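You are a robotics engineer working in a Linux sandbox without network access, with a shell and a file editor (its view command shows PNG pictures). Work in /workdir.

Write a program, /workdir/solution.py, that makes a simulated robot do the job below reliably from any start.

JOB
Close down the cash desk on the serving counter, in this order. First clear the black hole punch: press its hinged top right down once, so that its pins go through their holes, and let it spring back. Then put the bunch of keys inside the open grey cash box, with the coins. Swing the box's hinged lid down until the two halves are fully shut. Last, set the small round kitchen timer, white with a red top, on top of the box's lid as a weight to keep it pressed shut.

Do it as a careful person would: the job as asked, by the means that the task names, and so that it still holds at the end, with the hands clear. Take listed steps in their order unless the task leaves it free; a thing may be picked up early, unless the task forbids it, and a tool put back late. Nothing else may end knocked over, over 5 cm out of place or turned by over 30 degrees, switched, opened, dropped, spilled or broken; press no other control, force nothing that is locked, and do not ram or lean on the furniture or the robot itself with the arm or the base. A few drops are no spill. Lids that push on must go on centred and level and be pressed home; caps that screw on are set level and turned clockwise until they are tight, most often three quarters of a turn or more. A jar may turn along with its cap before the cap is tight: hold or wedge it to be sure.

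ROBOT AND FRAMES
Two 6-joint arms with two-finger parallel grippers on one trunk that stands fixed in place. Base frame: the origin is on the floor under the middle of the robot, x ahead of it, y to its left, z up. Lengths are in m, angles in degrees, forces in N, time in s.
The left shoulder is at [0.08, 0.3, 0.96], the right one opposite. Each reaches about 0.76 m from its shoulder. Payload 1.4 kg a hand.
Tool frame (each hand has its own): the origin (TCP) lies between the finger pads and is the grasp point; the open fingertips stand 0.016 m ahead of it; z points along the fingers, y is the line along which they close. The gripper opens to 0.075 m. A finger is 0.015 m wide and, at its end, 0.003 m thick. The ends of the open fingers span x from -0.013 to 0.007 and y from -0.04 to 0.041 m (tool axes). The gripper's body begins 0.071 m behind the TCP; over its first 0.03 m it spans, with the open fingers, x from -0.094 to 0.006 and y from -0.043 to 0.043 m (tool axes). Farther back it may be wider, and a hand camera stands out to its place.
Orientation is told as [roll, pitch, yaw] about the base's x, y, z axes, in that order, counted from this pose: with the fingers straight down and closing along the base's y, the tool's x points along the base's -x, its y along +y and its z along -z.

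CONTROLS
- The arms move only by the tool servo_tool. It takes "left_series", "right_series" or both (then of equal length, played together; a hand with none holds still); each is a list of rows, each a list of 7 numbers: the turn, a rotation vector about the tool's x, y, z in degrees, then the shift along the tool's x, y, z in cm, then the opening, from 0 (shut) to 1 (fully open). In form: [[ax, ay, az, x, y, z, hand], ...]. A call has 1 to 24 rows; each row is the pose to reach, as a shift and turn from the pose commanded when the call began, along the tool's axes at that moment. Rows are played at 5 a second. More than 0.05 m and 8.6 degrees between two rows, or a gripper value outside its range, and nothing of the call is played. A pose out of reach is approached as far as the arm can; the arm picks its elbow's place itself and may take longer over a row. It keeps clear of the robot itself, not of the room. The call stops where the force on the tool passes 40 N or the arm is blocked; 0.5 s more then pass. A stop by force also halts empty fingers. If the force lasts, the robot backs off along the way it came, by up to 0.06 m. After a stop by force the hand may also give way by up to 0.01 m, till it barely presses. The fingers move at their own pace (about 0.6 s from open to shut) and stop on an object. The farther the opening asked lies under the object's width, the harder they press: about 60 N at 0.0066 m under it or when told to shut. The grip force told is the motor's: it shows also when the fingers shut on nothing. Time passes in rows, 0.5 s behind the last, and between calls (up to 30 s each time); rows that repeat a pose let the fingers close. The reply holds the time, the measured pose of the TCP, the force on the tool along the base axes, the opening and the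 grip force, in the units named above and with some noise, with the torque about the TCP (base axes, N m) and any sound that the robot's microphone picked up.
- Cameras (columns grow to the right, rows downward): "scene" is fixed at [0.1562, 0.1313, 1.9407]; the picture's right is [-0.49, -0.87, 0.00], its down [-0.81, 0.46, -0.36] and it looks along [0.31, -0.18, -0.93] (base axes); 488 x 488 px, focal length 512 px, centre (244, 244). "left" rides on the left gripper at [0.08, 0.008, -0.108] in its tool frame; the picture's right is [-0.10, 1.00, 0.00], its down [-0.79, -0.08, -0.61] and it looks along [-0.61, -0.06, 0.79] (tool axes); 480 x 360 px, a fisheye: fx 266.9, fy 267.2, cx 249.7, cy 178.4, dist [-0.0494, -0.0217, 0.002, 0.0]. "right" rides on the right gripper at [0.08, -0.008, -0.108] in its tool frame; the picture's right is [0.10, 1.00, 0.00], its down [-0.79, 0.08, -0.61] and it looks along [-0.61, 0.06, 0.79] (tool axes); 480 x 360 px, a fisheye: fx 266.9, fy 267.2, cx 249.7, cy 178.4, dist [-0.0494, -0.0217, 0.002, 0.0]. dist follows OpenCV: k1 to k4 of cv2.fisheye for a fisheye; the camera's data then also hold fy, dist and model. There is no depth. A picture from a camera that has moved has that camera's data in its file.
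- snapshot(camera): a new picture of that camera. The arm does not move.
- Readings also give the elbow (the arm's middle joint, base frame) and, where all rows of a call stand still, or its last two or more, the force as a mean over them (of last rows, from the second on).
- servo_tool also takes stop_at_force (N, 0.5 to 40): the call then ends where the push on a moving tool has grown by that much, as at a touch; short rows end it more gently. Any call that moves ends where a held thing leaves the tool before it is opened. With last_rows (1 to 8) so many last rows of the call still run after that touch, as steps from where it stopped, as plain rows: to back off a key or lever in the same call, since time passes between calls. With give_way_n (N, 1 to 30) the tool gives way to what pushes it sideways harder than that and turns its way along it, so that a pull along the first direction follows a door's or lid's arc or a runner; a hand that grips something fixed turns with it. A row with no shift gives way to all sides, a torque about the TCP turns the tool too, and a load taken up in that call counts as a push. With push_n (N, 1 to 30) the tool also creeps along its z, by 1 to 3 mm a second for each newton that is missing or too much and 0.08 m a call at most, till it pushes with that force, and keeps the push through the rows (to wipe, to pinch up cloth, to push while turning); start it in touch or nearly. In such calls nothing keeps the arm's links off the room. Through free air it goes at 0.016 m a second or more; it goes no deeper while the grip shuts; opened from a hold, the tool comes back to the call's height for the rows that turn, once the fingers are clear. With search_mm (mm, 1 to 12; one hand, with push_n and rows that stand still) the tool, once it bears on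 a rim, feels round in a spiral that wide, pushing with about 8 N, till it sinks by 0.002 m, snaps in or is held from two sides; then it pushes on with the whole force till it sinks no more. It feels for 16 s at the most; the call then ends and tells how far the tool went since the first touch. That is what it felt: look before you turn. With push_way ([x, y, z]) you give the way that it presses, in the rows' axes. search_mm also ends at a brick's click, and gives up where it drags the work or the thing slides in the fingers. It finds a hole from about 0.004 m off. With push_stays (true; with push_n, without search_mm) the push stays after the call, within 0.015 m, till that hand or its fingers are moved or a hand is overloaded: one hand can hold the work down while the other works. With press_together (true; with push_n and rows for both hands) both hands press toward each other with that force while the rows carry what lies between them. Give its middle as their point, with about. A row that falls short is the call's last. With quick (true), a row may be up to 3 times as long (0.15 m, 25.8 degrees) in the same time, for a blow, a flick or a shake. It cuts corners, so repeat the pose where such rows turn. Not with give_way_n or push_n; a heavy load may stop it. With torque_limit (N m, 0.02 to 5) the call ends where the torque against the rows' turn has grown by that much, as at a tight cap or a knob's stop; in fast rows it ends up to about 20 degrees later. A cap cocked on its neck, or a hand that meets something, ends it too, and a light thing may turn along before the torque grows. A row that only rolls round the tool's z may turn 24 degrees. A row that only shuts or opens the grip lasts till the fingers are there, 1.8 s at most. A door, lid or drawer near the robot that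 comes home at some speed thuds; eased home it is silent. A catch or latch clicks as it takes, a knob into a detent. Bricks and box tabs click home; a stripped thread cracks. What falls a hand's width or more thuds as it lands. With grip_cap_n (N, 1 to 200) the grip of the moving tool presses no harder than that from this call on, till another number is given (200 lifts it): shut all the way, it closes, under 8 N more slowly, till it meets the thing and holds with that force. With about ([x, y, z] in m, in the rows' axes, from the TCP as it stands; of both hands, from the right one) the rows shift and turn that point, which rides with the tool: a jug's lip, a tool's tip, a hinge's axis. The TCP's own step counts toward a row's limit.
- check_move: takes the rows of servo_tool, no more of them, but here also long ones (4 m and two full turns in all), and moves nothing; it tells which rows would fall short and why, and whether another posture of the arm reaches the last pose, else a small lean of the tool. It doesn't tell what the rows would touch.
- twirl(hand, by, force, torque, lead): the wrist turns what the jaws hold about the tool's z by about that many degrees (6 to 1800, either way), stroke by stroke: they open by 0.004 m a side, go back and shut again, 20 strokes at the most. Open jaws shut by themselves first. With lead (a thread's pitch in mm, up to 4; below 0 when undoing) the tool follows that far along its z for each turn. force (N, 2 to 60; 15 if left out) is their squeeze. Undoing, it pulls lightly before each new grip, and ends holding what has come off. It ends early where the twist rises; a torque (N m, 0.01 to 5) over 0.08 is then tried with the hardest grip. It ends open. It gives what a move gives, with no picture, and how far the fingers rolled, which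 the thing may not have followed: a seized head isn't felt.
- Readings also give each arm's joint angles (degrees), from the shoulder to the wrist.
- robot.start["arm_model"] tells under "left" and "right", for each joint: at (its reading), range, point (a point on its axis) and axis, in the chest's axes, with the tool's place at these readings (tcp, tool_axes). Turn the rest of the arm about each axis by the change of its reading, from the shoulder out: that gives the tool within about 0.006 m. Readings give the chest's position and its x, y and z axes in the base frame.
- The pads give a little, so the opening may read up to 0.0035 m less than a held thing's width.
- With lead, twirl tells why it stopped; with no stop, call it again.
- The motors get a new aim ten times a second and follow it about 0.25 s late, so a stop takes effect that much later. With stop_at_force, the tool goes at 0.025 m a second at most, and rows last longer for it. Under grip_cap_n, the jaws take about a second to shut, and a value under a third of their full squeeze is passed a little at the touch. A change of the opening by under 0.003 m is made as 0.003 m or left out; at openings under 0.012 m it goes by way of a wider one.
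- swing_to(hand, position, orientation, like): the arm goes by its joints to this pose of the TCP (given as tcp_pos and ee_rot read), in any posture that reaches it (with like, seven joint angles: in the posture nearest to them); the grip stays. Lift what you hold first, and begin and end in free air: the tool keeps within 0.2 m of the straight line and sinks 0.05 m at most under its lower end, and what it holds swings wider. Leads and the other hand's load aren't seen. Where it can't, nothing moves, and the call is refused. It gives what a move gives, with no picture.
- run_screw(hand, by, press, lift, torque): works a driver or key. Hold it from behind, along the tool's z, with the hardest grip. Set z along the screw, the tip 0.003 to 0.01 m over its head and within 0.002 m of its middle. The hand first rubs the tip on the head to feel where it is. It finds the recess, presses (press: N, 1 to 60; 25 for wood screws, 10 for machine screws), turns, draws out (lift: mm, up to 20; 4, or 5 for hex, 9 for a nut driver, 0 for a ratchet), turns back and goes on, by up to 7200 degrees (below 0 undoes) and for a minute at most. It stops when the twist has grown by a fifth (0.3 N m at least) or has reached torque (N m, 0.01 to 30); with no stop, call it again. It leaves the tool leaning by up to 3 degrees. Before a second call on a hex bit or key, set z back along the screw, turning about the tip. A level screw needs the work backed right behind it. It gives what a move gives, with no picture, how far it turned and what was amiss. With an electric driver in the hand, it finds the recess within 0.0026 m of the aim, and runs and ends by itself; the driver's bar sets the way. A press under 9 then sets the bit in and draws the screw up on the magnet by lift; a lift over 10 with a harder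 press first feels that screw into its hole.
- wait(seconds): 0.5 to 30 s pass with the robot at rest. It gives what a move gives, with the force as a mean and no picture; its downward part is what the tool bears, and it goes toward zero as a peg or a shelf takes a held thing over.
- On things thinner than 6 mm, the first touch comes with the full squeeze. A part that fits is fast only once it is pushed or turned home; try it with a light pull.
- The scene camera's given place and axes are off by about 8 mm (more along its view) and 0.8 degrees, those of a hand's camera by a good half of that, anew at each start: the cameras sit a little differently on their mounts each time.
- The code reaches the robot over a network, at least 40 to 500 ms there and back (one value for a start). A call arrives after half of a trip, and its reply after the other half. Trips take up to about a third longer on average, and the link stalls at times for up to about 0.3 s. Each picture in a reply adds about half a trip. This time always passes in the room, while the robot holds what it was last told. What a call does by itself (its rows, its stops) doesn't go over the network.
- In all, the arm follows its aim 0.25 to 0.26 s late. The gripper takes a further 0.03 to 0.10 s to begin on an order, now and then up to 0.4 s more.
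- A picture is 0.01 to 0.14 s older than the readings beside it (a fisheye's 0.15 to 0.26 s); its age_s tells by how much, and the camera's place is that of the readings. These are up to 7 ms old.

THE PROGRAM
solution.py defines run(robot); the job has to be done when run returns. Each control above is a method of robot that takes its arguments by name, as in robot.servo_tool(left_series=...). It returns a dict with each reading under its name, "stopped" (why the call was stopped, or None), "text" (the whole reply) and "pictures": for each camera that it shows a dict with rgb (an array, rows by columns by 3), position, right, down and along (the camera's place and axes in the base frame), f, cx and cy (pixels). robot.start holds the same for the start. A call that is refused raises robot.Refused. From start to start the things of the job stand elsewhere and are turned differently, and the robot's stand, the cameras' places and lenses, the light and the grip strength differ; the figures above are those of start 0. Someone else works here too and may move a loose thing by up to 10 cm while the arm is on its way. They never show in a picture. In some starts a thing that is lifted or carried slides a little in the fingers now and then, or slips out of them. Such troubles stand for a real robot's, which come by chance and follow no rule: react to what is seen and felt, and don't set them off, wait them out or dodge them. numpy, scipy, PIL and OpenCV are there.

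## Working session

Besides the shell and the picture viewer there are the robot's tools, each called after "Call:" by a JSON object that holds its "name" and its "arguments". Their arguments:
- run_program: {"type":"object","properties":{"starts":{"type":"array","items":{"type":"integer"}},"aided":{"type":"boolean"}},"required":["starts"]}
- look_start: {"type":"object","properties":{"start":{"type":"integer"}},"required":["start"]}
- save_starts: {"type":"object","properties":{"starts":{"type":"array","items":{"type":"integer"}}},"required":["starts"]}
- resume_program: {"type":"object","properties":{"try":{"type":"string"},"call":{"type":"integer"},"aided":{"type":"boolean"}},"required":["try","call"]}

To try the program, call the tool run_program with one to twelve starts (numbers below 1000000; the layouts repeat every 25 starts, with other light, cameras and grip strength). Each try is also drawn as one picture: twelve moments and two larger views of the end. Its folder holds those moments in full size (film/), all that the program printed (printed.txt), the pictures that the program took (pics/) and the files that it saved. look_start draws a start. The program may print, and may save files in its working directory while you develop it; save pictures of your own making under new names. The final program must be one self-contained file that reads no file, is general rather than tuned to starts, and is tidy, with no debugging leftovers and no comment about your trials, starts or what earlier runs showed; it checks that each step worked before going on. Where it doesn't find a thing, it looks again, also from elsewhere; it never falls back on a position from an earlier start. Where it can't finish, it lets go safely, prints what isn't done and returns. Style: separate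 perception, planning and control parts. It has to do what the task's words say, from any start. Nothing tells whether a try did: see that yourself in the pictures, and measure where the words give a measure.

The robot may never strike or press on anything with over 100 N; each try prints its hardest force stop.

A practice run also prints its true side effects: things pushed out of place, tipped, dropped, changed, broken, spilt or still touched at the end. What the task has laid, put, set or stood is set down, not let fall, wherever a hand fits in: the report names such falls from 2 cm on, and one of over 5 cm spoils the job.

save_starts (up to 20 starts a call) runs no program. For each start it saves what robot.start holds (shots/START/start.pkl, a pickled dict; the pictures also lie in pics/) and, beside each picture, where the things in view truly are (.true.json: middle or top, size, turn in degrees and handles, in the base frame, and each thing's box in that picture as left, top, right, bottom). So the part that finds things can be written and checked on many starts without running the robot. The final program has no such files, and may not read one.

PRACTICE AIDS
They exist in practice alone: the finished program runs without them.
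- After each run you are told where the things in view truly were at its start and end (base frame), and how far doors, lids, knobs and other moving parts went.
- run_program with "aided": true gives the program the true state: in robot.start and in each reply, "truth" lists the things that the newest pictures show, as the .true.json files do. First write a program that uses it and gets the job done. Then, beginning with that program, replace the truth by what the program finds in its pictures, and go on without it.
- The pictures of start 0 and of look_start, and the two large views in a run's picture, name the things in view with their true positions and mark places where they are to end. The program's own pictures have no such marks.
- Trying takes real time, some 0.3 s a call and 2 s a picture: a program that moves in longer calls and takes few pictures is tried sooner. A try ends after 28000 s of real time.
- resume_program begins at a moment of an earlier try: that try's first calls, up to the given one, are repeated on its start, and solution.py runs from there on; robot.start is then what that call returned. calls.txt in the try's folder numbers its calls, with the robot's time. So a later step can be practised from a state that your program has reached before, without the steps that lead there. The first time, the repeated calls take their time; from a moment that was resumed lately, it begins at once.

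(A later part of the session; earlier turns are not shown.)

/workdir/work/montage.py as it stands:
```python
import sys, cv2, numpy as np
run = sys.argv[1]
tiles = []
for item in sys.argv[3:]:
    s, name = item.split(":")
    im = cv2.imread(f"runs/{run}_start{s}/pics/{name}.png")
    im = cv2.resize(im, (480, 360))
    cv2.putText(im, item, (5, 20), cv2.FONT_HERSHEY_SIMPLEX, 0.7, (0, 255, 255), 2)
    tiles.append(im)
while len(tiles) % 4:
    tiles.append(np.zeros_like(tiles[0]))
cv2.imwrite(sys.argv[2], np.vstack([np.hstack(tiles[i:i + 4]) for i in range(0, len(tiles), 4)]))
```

View /workdir/work/m.png

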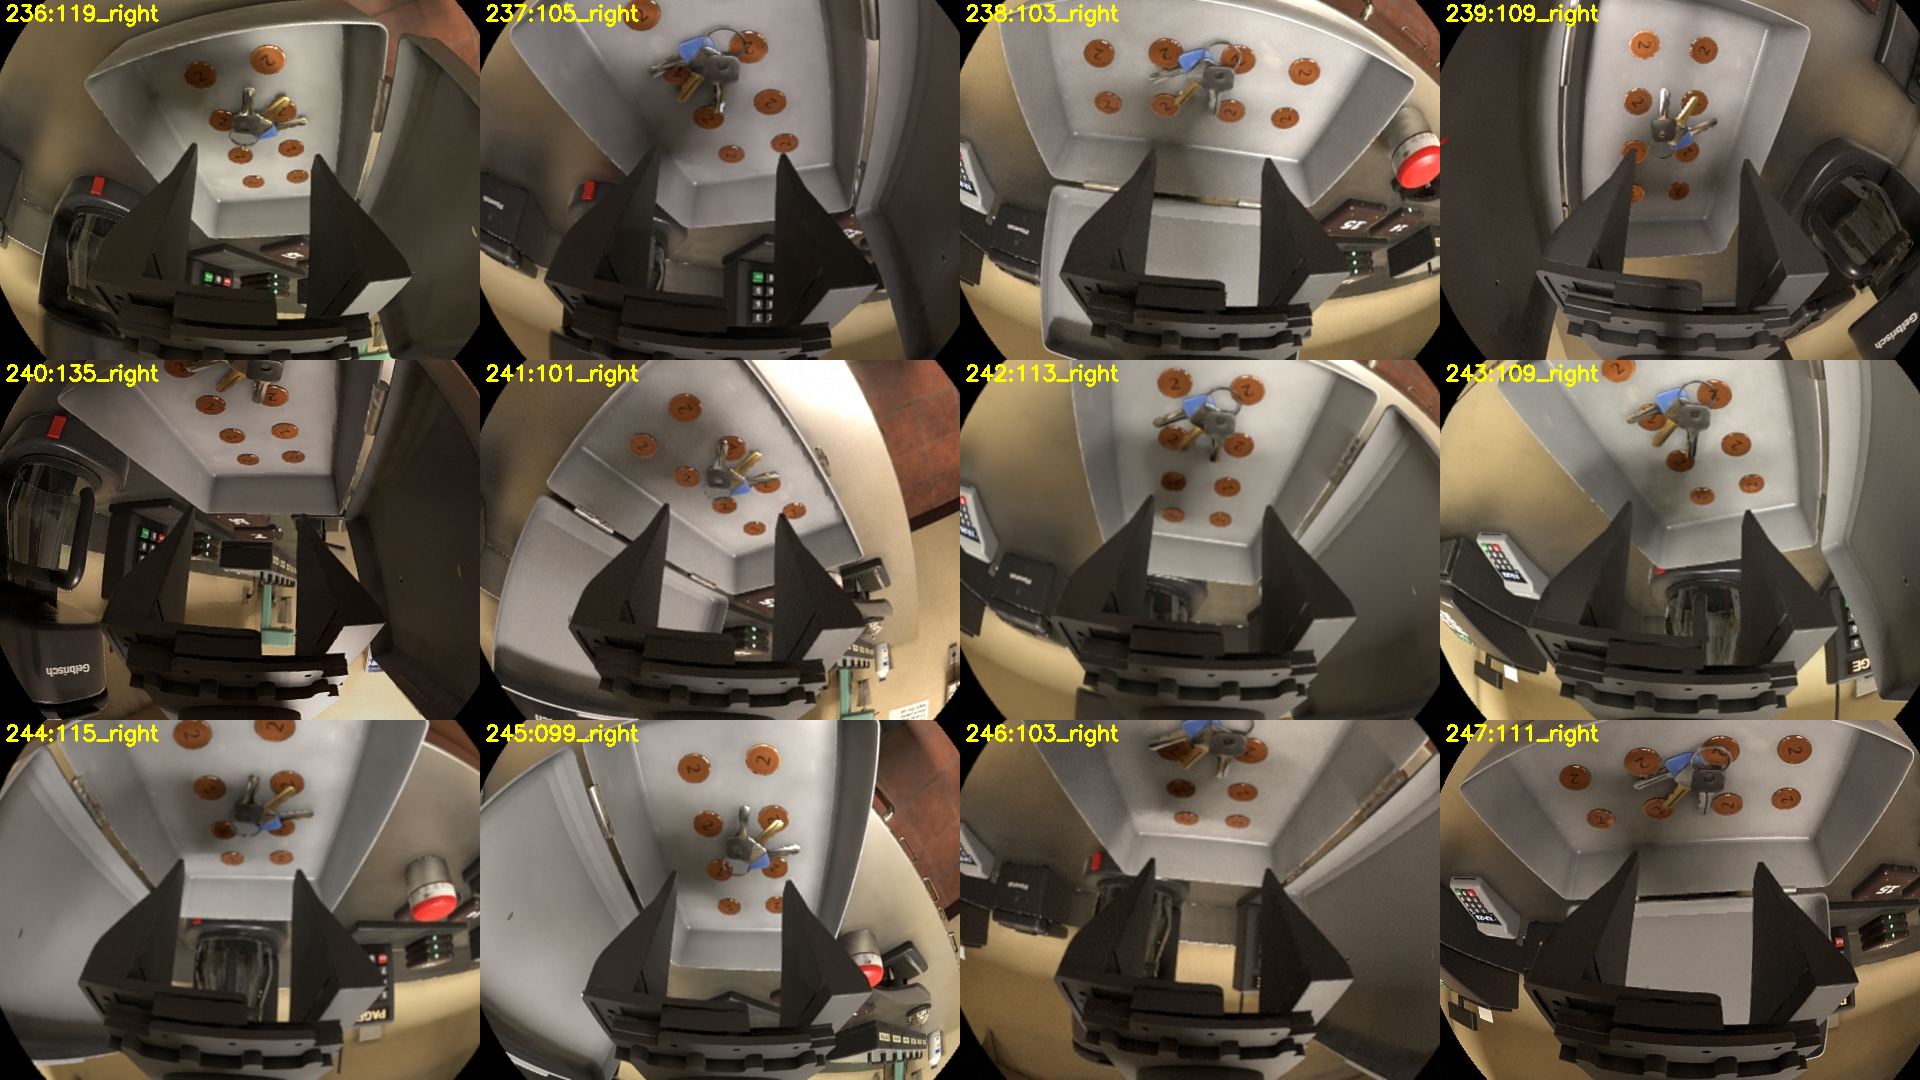

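```bash
cd /workdir && ls runs/030_start240/pics/*.png | xargs -n1 basename | tr '\n' ' '; echo; ls runs/030_start241/pics/*.png | xargs -n1 basename | tr '\n' ' '; echo; ls runs/030_start240 runs/030_start241/film; cat src/g_arm.py
```

```text
000_left.png 000_right.png 000_scene.png 004_scene.png 009_left.png 012_left.png 015_left.png 023_right.png 027_right.png 031_right.png 039_left.png 059_left.png 066_right.png 069_right.png 090_scene.png 094_right.png 097_right.png 117_right.png 135_right.png 140_scene.png 144_left.png 183_scene.png 188_right.png 191_right.png 195_right.png 201_right.png 206_right.png 207_right.png 234_scene.png 238_right.png 241_right.png 246_right.png 251_right.png 255_right.png 256_scene.png 257_right.png 273_scene.png 
000_left.png 000_right.png 000_scene.png 004_scene.png 009_left.png 012_left.png 015_left.png 023_right.png 026_right.png 030_right.png 037_left.png 058_left.png 064_right.png 067_right.png 086_right.png 101_right.png 109_left.png 143_scene.png 148_left.png 151_left.png 156_left.png 163_left.png 168_left.png 169_left.png 189_scene.png 
runs/030_start240:
calls.txt
film
film.png
pics
printed.txt
solution.py

runs/030_start241/film:
00_0s.png
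01_21s.png
02_54s.png
03_78s.png
04_97s.png
05_117s.png
06_150s.png
07_184s.png
08_216s.png
09_242s.png
10_305s.png
11_322s.png


# ======================================================================================
# Control
# ======================================================================================

class Trouble(Exception):
    """A step cannot go on as planned."""


class Arm:
    """Moves one arm and keeps its last readings."""

    def __init__(self, robot, hand):
        self.robot, self.hand = robot, hand
        self.model = ArmModel(hand)
        self.reply = robot.start
        self.aim, self.aim_known = self.reading, False
        self.opening = FULL_OPENING
        first_view = View(robot.start["pictures"][hand])
        self.told_mount = self.reading.inverse() @ first_view.pose
        self.mount, self.mount_match = self.told_mount, 0.3
        self.learn_mount(first_view)
        self.heard = ""

    @property
    def reading(self):
        axes = Rotation.from_euler("xyz", self.reply[f"{self.hand}_ee_rot"], degrees=True).as_matrix()
        return Pose(np.array(self.reply[f"{self.hand}_tcp_pos"]), axes @ FINGERS_DOWN)

    @property
    def pose(self):
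        return self.model.true(self.reading)

    @property
    def width(self):
        return self.reply[f"{self.hand}_width"]

    @property
    def force(self):
        return np.linalg.norm(self.reply[f"{self.hand}_contact_force"])

    @property
    def lag(self):
        """How far the tool has stayed from its command; the soft joints press in proportion."""
        return self.reading.p - self.aim.p

    @property
    def holding(self):
        return self.opening == 0.0 and self.width > 0.004

    def play(self, aims, opening=None, **options):
        """Command these poses, row by row; tells whether all rows ran."""
        if opening is not None:
            self.opening = opening
        for first in range(0, len(aims), 24):
            part = [ArmModel(self.hand).within_limits(aim) for aim in aims[first:first + 24]]
            steps = [self.aim.inverse() @ aim for aim in part]
            rows = [np.r_[to_rotvec(step.R), 100 * step.p, self.opening / FULL_OPENING].tolist() for step in steps]
            self.reply = self.robot.servo_tool(**{f"{self.hand}_series": rows}, **options)
            self.heard += "".join(line for line in self.reply["text"].splitlines() if line.startswith("heard"))
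            if self.reply["stopped"] or "out of reach" in self.reply["text"]:
                self.aim, self.aim_known = self.reading, False
                return False
            self.aim = part[-1]
        return True

    def renew_aim(self):
        """At first and after a stop, the robot's own aim is known only roughly: tell it one outright."""
        aim = ArmModel(self.hand).within_limits(self.aim)
        angles = Rotation.from_matrix(aim.R @ FINGERS_DOWN).as_euler("xyz", degrees=True)
        with suppress(self.robot.Refused):
            self.reply = self.robot.swing_to(hand=self.hand, position=aim.p.tolist(), orientation=angles.tolist(),
                                             like=self.reply[f"{self.hand}_joint angles"])
            self.aim, self.aim_known = aim, True

    def go_on(self, aims, opening=None):
        if not self.play(aims, opening):
            raise Trouble(f"the {self.hand} arm was stopped: {self.reply['stopped'] or 'out of reach'}")

    def follow(self, poses, step=0.008, opening=None, rest=1, lift=0.0):
        """Go through these true poses on straight lines; `lift` makes up for the arm's sag."""
        aims = [self.aim]
        for pose in poses:
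            aims += between(aims[-1], self.model.read(pose).shifted(lift * UP), step, min(600 * step, 7.5))
        self.go_on(aims[1:] + aims[-1:] * rest, opening)

    def travel(self, goal, blocks, opening=None, load=None):
        """Go to `goal` through free air."""
        corners = plan_route(self.model, self.pose, goal, max(self.width, opening or 0.0), blocks, load)
        if corners is None:
            raise Trouble(f"the {self.hand} arm has no free way")
        lift = 0.004 if load is None else np.clip(-self.lag[2], 0.008, 0.025)
        for leg in zip(corners, corners[1:]):
            change = leg[1] - leg[0]
            count = 1 + int(np.linalg.norm(change * JOINT_LEVERS) / 0.02 + np.abs(change).max() / 20)
            self.follow(self.model.pose(joint_path(np.array(leg), count)), 0.028, opening, lift=lift)
        if not self.aim_known:
            self.renew_aim()

    def slide(self, goal, tolerance=0.005, opening=None):
        """Make a short, straight move to `goal`, guided by the readings; stop short rather than force it."""
        for _ in range(4 + int(apart(self.pose, goal)[0] / 0.02)):
            miss, swing = goal.p - self.pose.p, to_rotvec(goal.R @ self.pose.R.T)
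            distance = np.linalg.norm(miss)
            if distance < tolerance and np.linalg.norm(swing) < 1.5 and opening in (None, self.opening):
                return
            shift = miss * (min(0.9, 0.025 / distance) if distance > 0.008 else 0.7)
            aim = Pose(self.aim.p + shift, from_rotvec(0.8 * swing) @ self.aim.R)
            self.go_on(between(self.aim, aim, 0.007, 3.0), opening)
            if np.linalg.norm(self.lag[:2]) > 0.03 or not -0.06 < self.lag[2] < 0.035:
                raise Trouble(f"the {self.hand} hand met something on its way")

    def back_off(self, distance):
        """Draw the fingers back the way they point, as far as the arm can."""
        self.play(between(self.aim, self.aim.backed(distance).shifted(0.006 * UP), 0.008, 3.0))

    def astray(self, goal, slope):
        """How far the tool is to the side of the way that leads down through `goal` and on by `slope`."""
        off = self.pose.p - goal.p
        return (off - slope * max(-off[2], 0)) * [1, 1, 0]

    def sink(self, goal, depth, enough, step=0.005, slope=-UP):
        """Go down in small steps over `goal`, at most to `depth` below it, till enough() holds.

        Gives how far below the goal the tool has been.
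        """
        deepest = goal.p[2] - self.pose.p[2]
        for _ in range(40):
            log("    sink", f"below {1000 * deepest:.1f} lag {1000 * self.lag[2]:.1f} force {self.force:.1f}", -1000 * self.astray(goal, slope)[:2])
            aim = self.aim.shifted(-0.4 * self.astray(goal, slope).clip(-0.006, 0.006) - step * UP)
            if enough() or deepest >= depth or not self.play(between(self.aim, aim, 0.004, 3.0)):
                break
            deepest = max(deepest, goal.p[2] - self.pose.p[2])
        return deepest

    def touch_down(self, goal, depth):
        """Come down onto a surface that is expected at `goal`; tells whether it was felt there."""
        self.slide(goal.shifted(0.011 * UP), 0.002)
        borne = max(self.lag[2] + 0.006, 0.009)
        return -0.009 < self.sink(goal, depth, lambda: self.lag[2] > borne) < depth

    def grip(self, force):
        """Shut the fingers gently, then squeeze."""
        self.play([self.aim] * 6, 0.0, grip_cap_n=7)
        self.play([self.aim] * 2, 0.0, grip_cap_n=force)

    def release(self, opening):
        self.play([self.aim] * 3, opening, grip_cap_n=200)

    def learn_mount(self, view):
        """Find where the camera truly sits on the hand, from how it sees the open fingers, till they match well."""
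        if self.mount_match < 0.42 and self.opening > 0.05:
            view.pose = self.told_mount
            fingers = find_fingers(view, self.width)
            log("  mount", self.hand, fingers.match, 1000 * fingers.pose.p)
            if fingers.match > self.mount_match:
                self.mount, self.mount_match = fingers.pose.inverse() @ self.told_mount, fingers.match

    def view(self):
        """A new picture of the hand's camera, with its own fingers masked, and the tool's pose."""
        view = View(self.robot.snapshot(camera=self.hand)["pictures"][self.hand])
        tool = self.model.true(view.pose @ self.told_mount.inverse())
        self.learn_mount(view)
        view.pose = tool @ self.mount
        view.cover([solid.moved(tool) for solid in hand_solids(self.width)], 4)
        return view, tool
```

View /workdir/runs/030_start241/film.png

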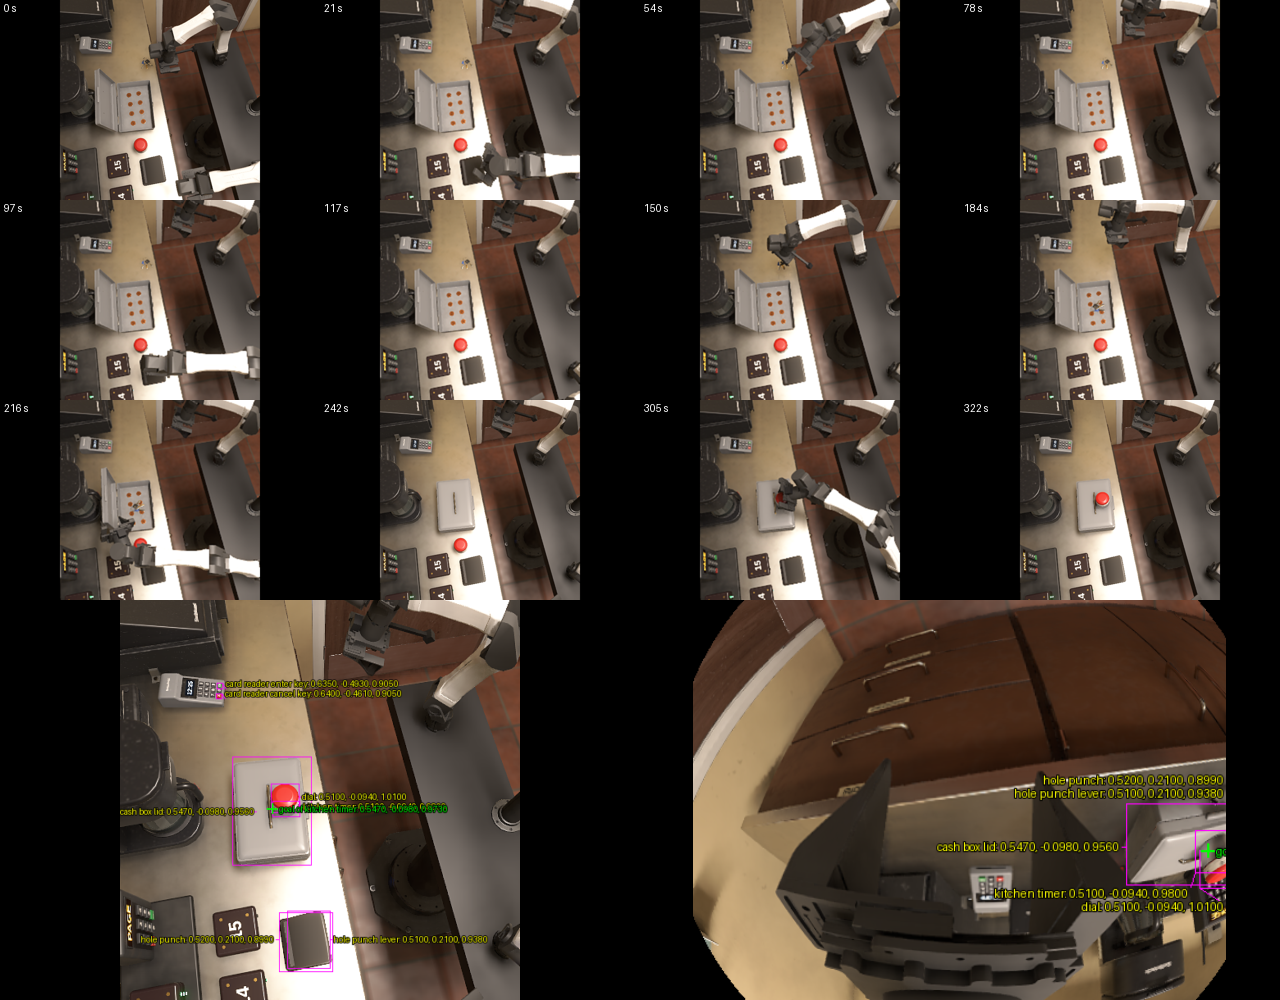

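```bash
cd /workdir && python3 work/montage.py 030 work/m.png 240:183_scene 240:195_right 240:201_right 240:206_right 240:207_right 240:234_scene 240:251_right 240:255_right 240:256_scene 240:257_right 240:273_scene 240:090_scene; cat runs/030_start240/pics/207_right.json; sed -n 165,240p runs/030_start240/calls.txt | tr '\n' ';'
```

```text
{"position": [0.4742, -0.1925, 1.0626], "right": [-0.1225, 0.9873, -0.1017], "down": [0.2611, 0.131, 0.9564], "along": [0.9575, 0.0906, -0.2738], "f": 266.9, "cx": 249.7, "cy": 178.4, "fy": 267.2, "dist": [-0.0494, -0.0217, 0.002, 0.0], "model": "fisheye", "age_s": 0.177}165 365.0 s servo_tool;166 366.1 s servo_tool;167 367.7 s servo_tool;168 369.2 s servo_tool;169 370.1 s servo_tool;170 370.3 s snapshot;171 377.0 s servo_tool;172 379.9 s servo_tool;173 382.4 s servo_tool;174 382.6 s snapshot;175 383.7 s snapshot;176 387.1 s servo_tool;177 388.6 s servo_tool;178 389.8 s servo_tool;179 390.9 s servo_tool;180 392.0 s servo_tool;181 393.1 s servo_tool;182 394.2 s servo_tool;183 395.3 s servo_tool;184 400.0 s servo_tool;185 402.9 s servo_tool;186 404.3 s servo_tool;187 405.6 s servo_tool;188 406.8 s servo_tool;189 407.9 s servo_tool;190 409.0 s servo_tool;191 410.1 s servo_tool;192 411.4 s servo_tool;193 412.5 s servo_tool;194 413.6 s servo_tool;195 415.1 s servo_tool;196 417.0 s servo_tool;197 420.0 s servo_tool;198 425.5 s servo_tool;199 428.1 s servo_tool;200 428.3 s snapshot;201 440.4 s servo_tool;202 442.4 s servo_tool;203 445.2 s servo_tool;204 445.4 s snapshot;205 447.5 s servo_tool;206 448.6 s servo_tool;207 448.8 s snapshot;208 450.9 s servo_tool;209 452.4 s servo_tool;210 453.4 s servo_tool;211 453.6 s snapshot;212 457.0 s servo_tool;213 458.1 s servo_tool;214 459.7 s servo_tool;215 461.2 s servo_tool;216 461.4 s snapshot;217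 468.2 s servo_tool;218 470.7 s servo_tool;219 473.2 s servo_tool;220 473.4 s snapshot;221 474.5 s snapshot;222 475.7 s snapshot;223 479.3 s servo_tool;224 480.8 s servo_tool;225 481.7 s servo_tool;226 482.7 s servo_tool;227 483.6 s servo_tool;228 484.8 s servo_tool;229 485.9 s servo_tool;230 487.1 s servo_tool;231 488.2 s servo_tool;232 489.3 s servo_tool;233 490.8 s servo_tool;234 494.1 s servo_tool;235 498.4 s servo_tool;236 503.3 s servo_tool;237 503.5 s snapshot;
```

View /workdir/work/m.png

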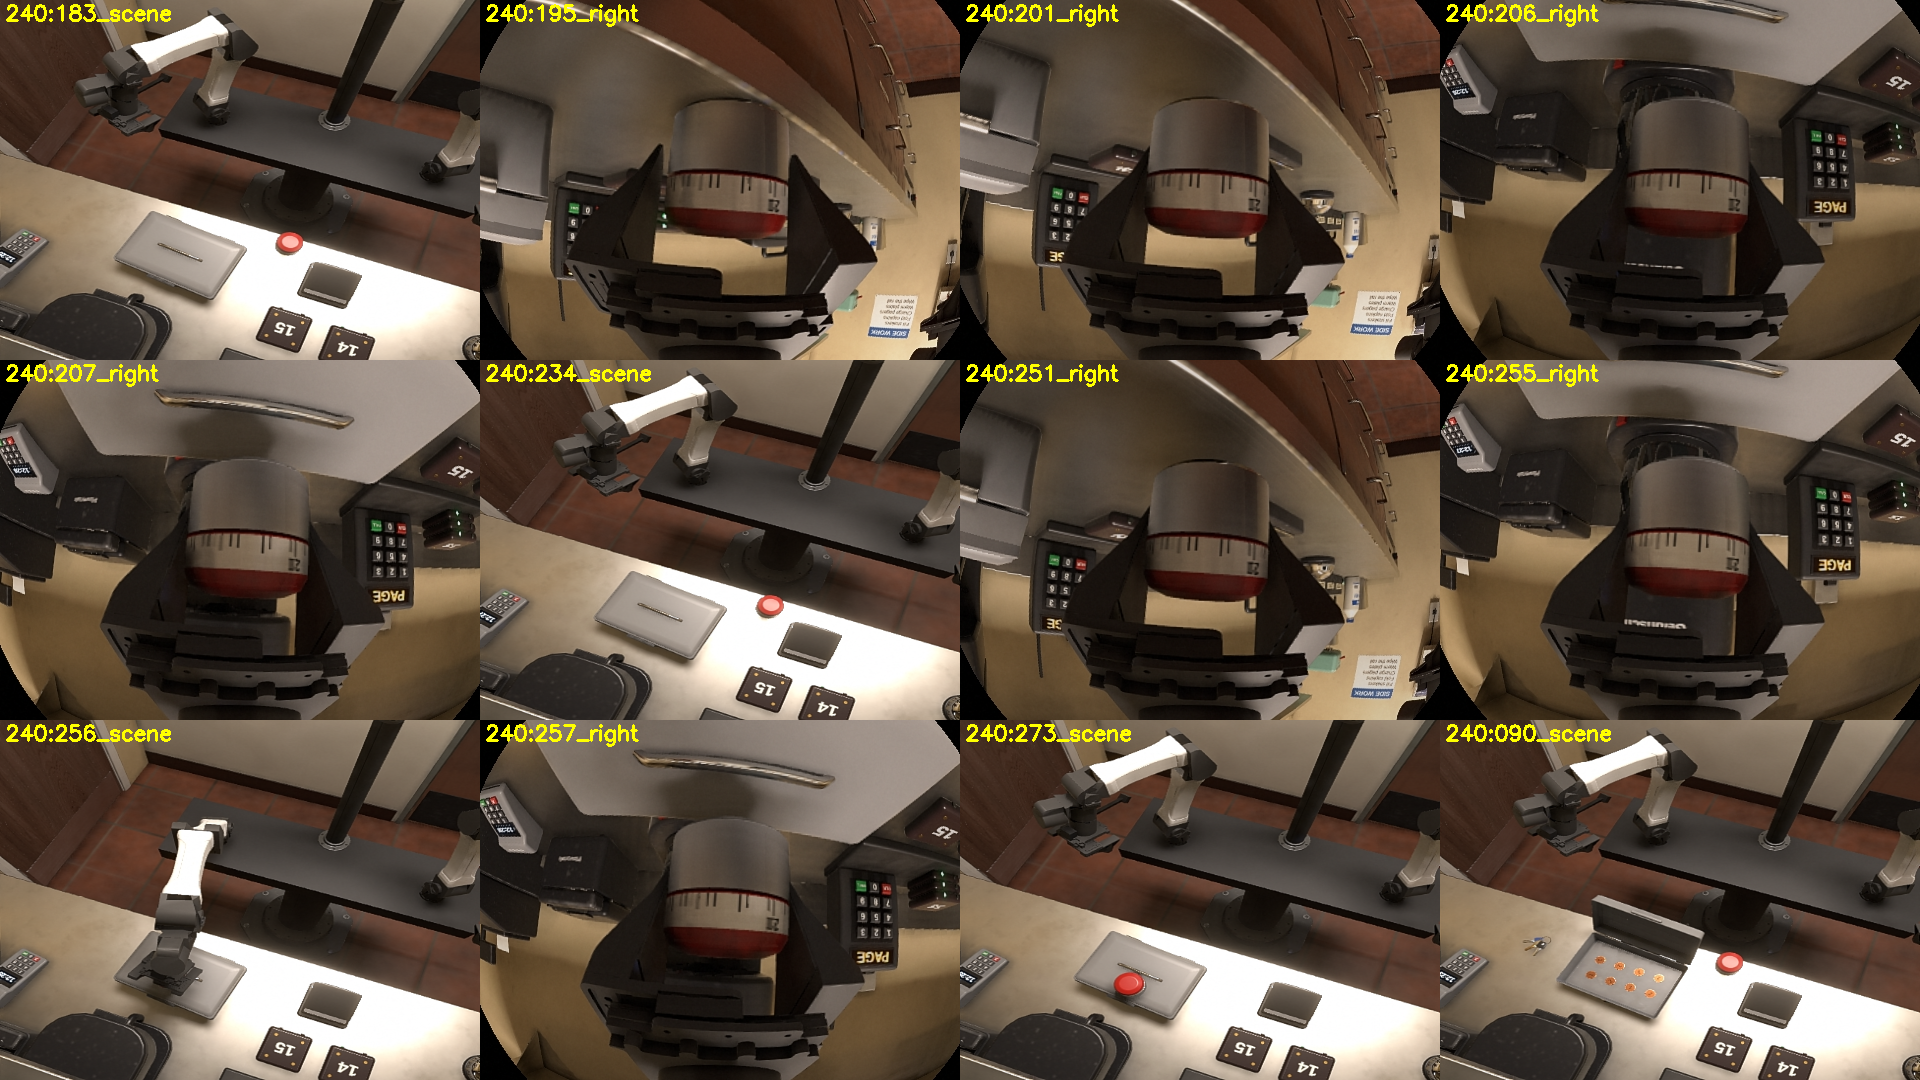

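```bash
cd /workdir && cmp solution.py runs/030_start240/solution.py && echo same; grep -nE "DEBUG|log\(|open\(|imwrite|pickle|truth|np\.load|np\.save|sleep|trial|start [0-9]|TODO" solution.py; grep -n "print(" solution.py; grep -nE "^\s*#|  # " solution.py | cut -c1-160; sed -n 1,30p solution.py
```

```text
same
365:        return np.log(cv2.GaussianBlur(self.rgb.astype(np.float32), (0, 0), 0.8) + 25.0)
1723:            print(f"{step.__name__}: {trouble}")
1734:            print("Not done: " + "; ".join(name for _, name in steps[index:]) + ".")
1736:    print("The cash desk is closed down.")
16:# ======================================================================================
17:# Geometry
18:# ======================================================================================
178:# ======================================================================================
179:# Shapes of the hand and of the things
180:# ======================================================================================
187:# Sections of a finger in the tool frame: z, far x, near x, thickness at the near and far edge.
213:# The box's frame: x along the hinge, y from the front to the hinge, origin under its middle.
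247:# The punch's frame: x from the lever's raised end to its hinge.
275:# The keys' frame: x from the ring along the middle key; the uppermost key lies toward +y.
281:# Points on the blue head, which is the lowest or, with the bunch turned over, the uppermost.
298:# ======================================================================================
299:# Perception
300:# ======================================================================================
302:# What a fit's match has to gain for a correction as large as the expected one.
684:# ======================================================================================
685:# Planning
686:# ======================================================================================
695:# Plans keep off the limits, so that there is room left to correct the arm's sag.
699:# Balls that cover the hand behind its fingers: x, y, z in the tool frame and radius.
954:# Frames on the lid's free edges: x along the edge, y inward, z out of the lid's top.
1193:# ======================================================================================
1194:# Control
1195:# ======================================================================================
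1373:    # ---- Looking ---------------------------------------------------------------------
1516:    # ---- Moving ----------------------------------------------------------------------
1588:    # ---- The steps -------------------------------------------------------------------
"""Close down the cash desk: clear the punch, stow the keys, shut the box, weight its lid.

The file has five parts: geometry, the shapes of things, perception, planning and control.
All lengths are in metres and all poses in the robot's base frame.
"""
from contextlib import suppress
from dataclasses import dataclass, replace
from itertools import product

import cv2
import numpy as np
from scipy.optimize import least_squares
from scipy.spatial import ConvexHull, QhullError
from scipy.spatial.transform import Rotation

# ======================================================================================
# Geometry
# ======================================================================================

UP = np.array([0.0, 0.0, 1.0])
FINGERS_DOWN = np.diag([-1.0, 1.0, -1.0])
RNG = np.random.default_rng(0)


def unit(v):
    return v / (np.linalg.norm(v, axis=-1, keepdims=True) + 1e-12)


def turn(axis, degrees):
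    """Rotation matrices about the coordinate axis 0, 1 or 2."""
```

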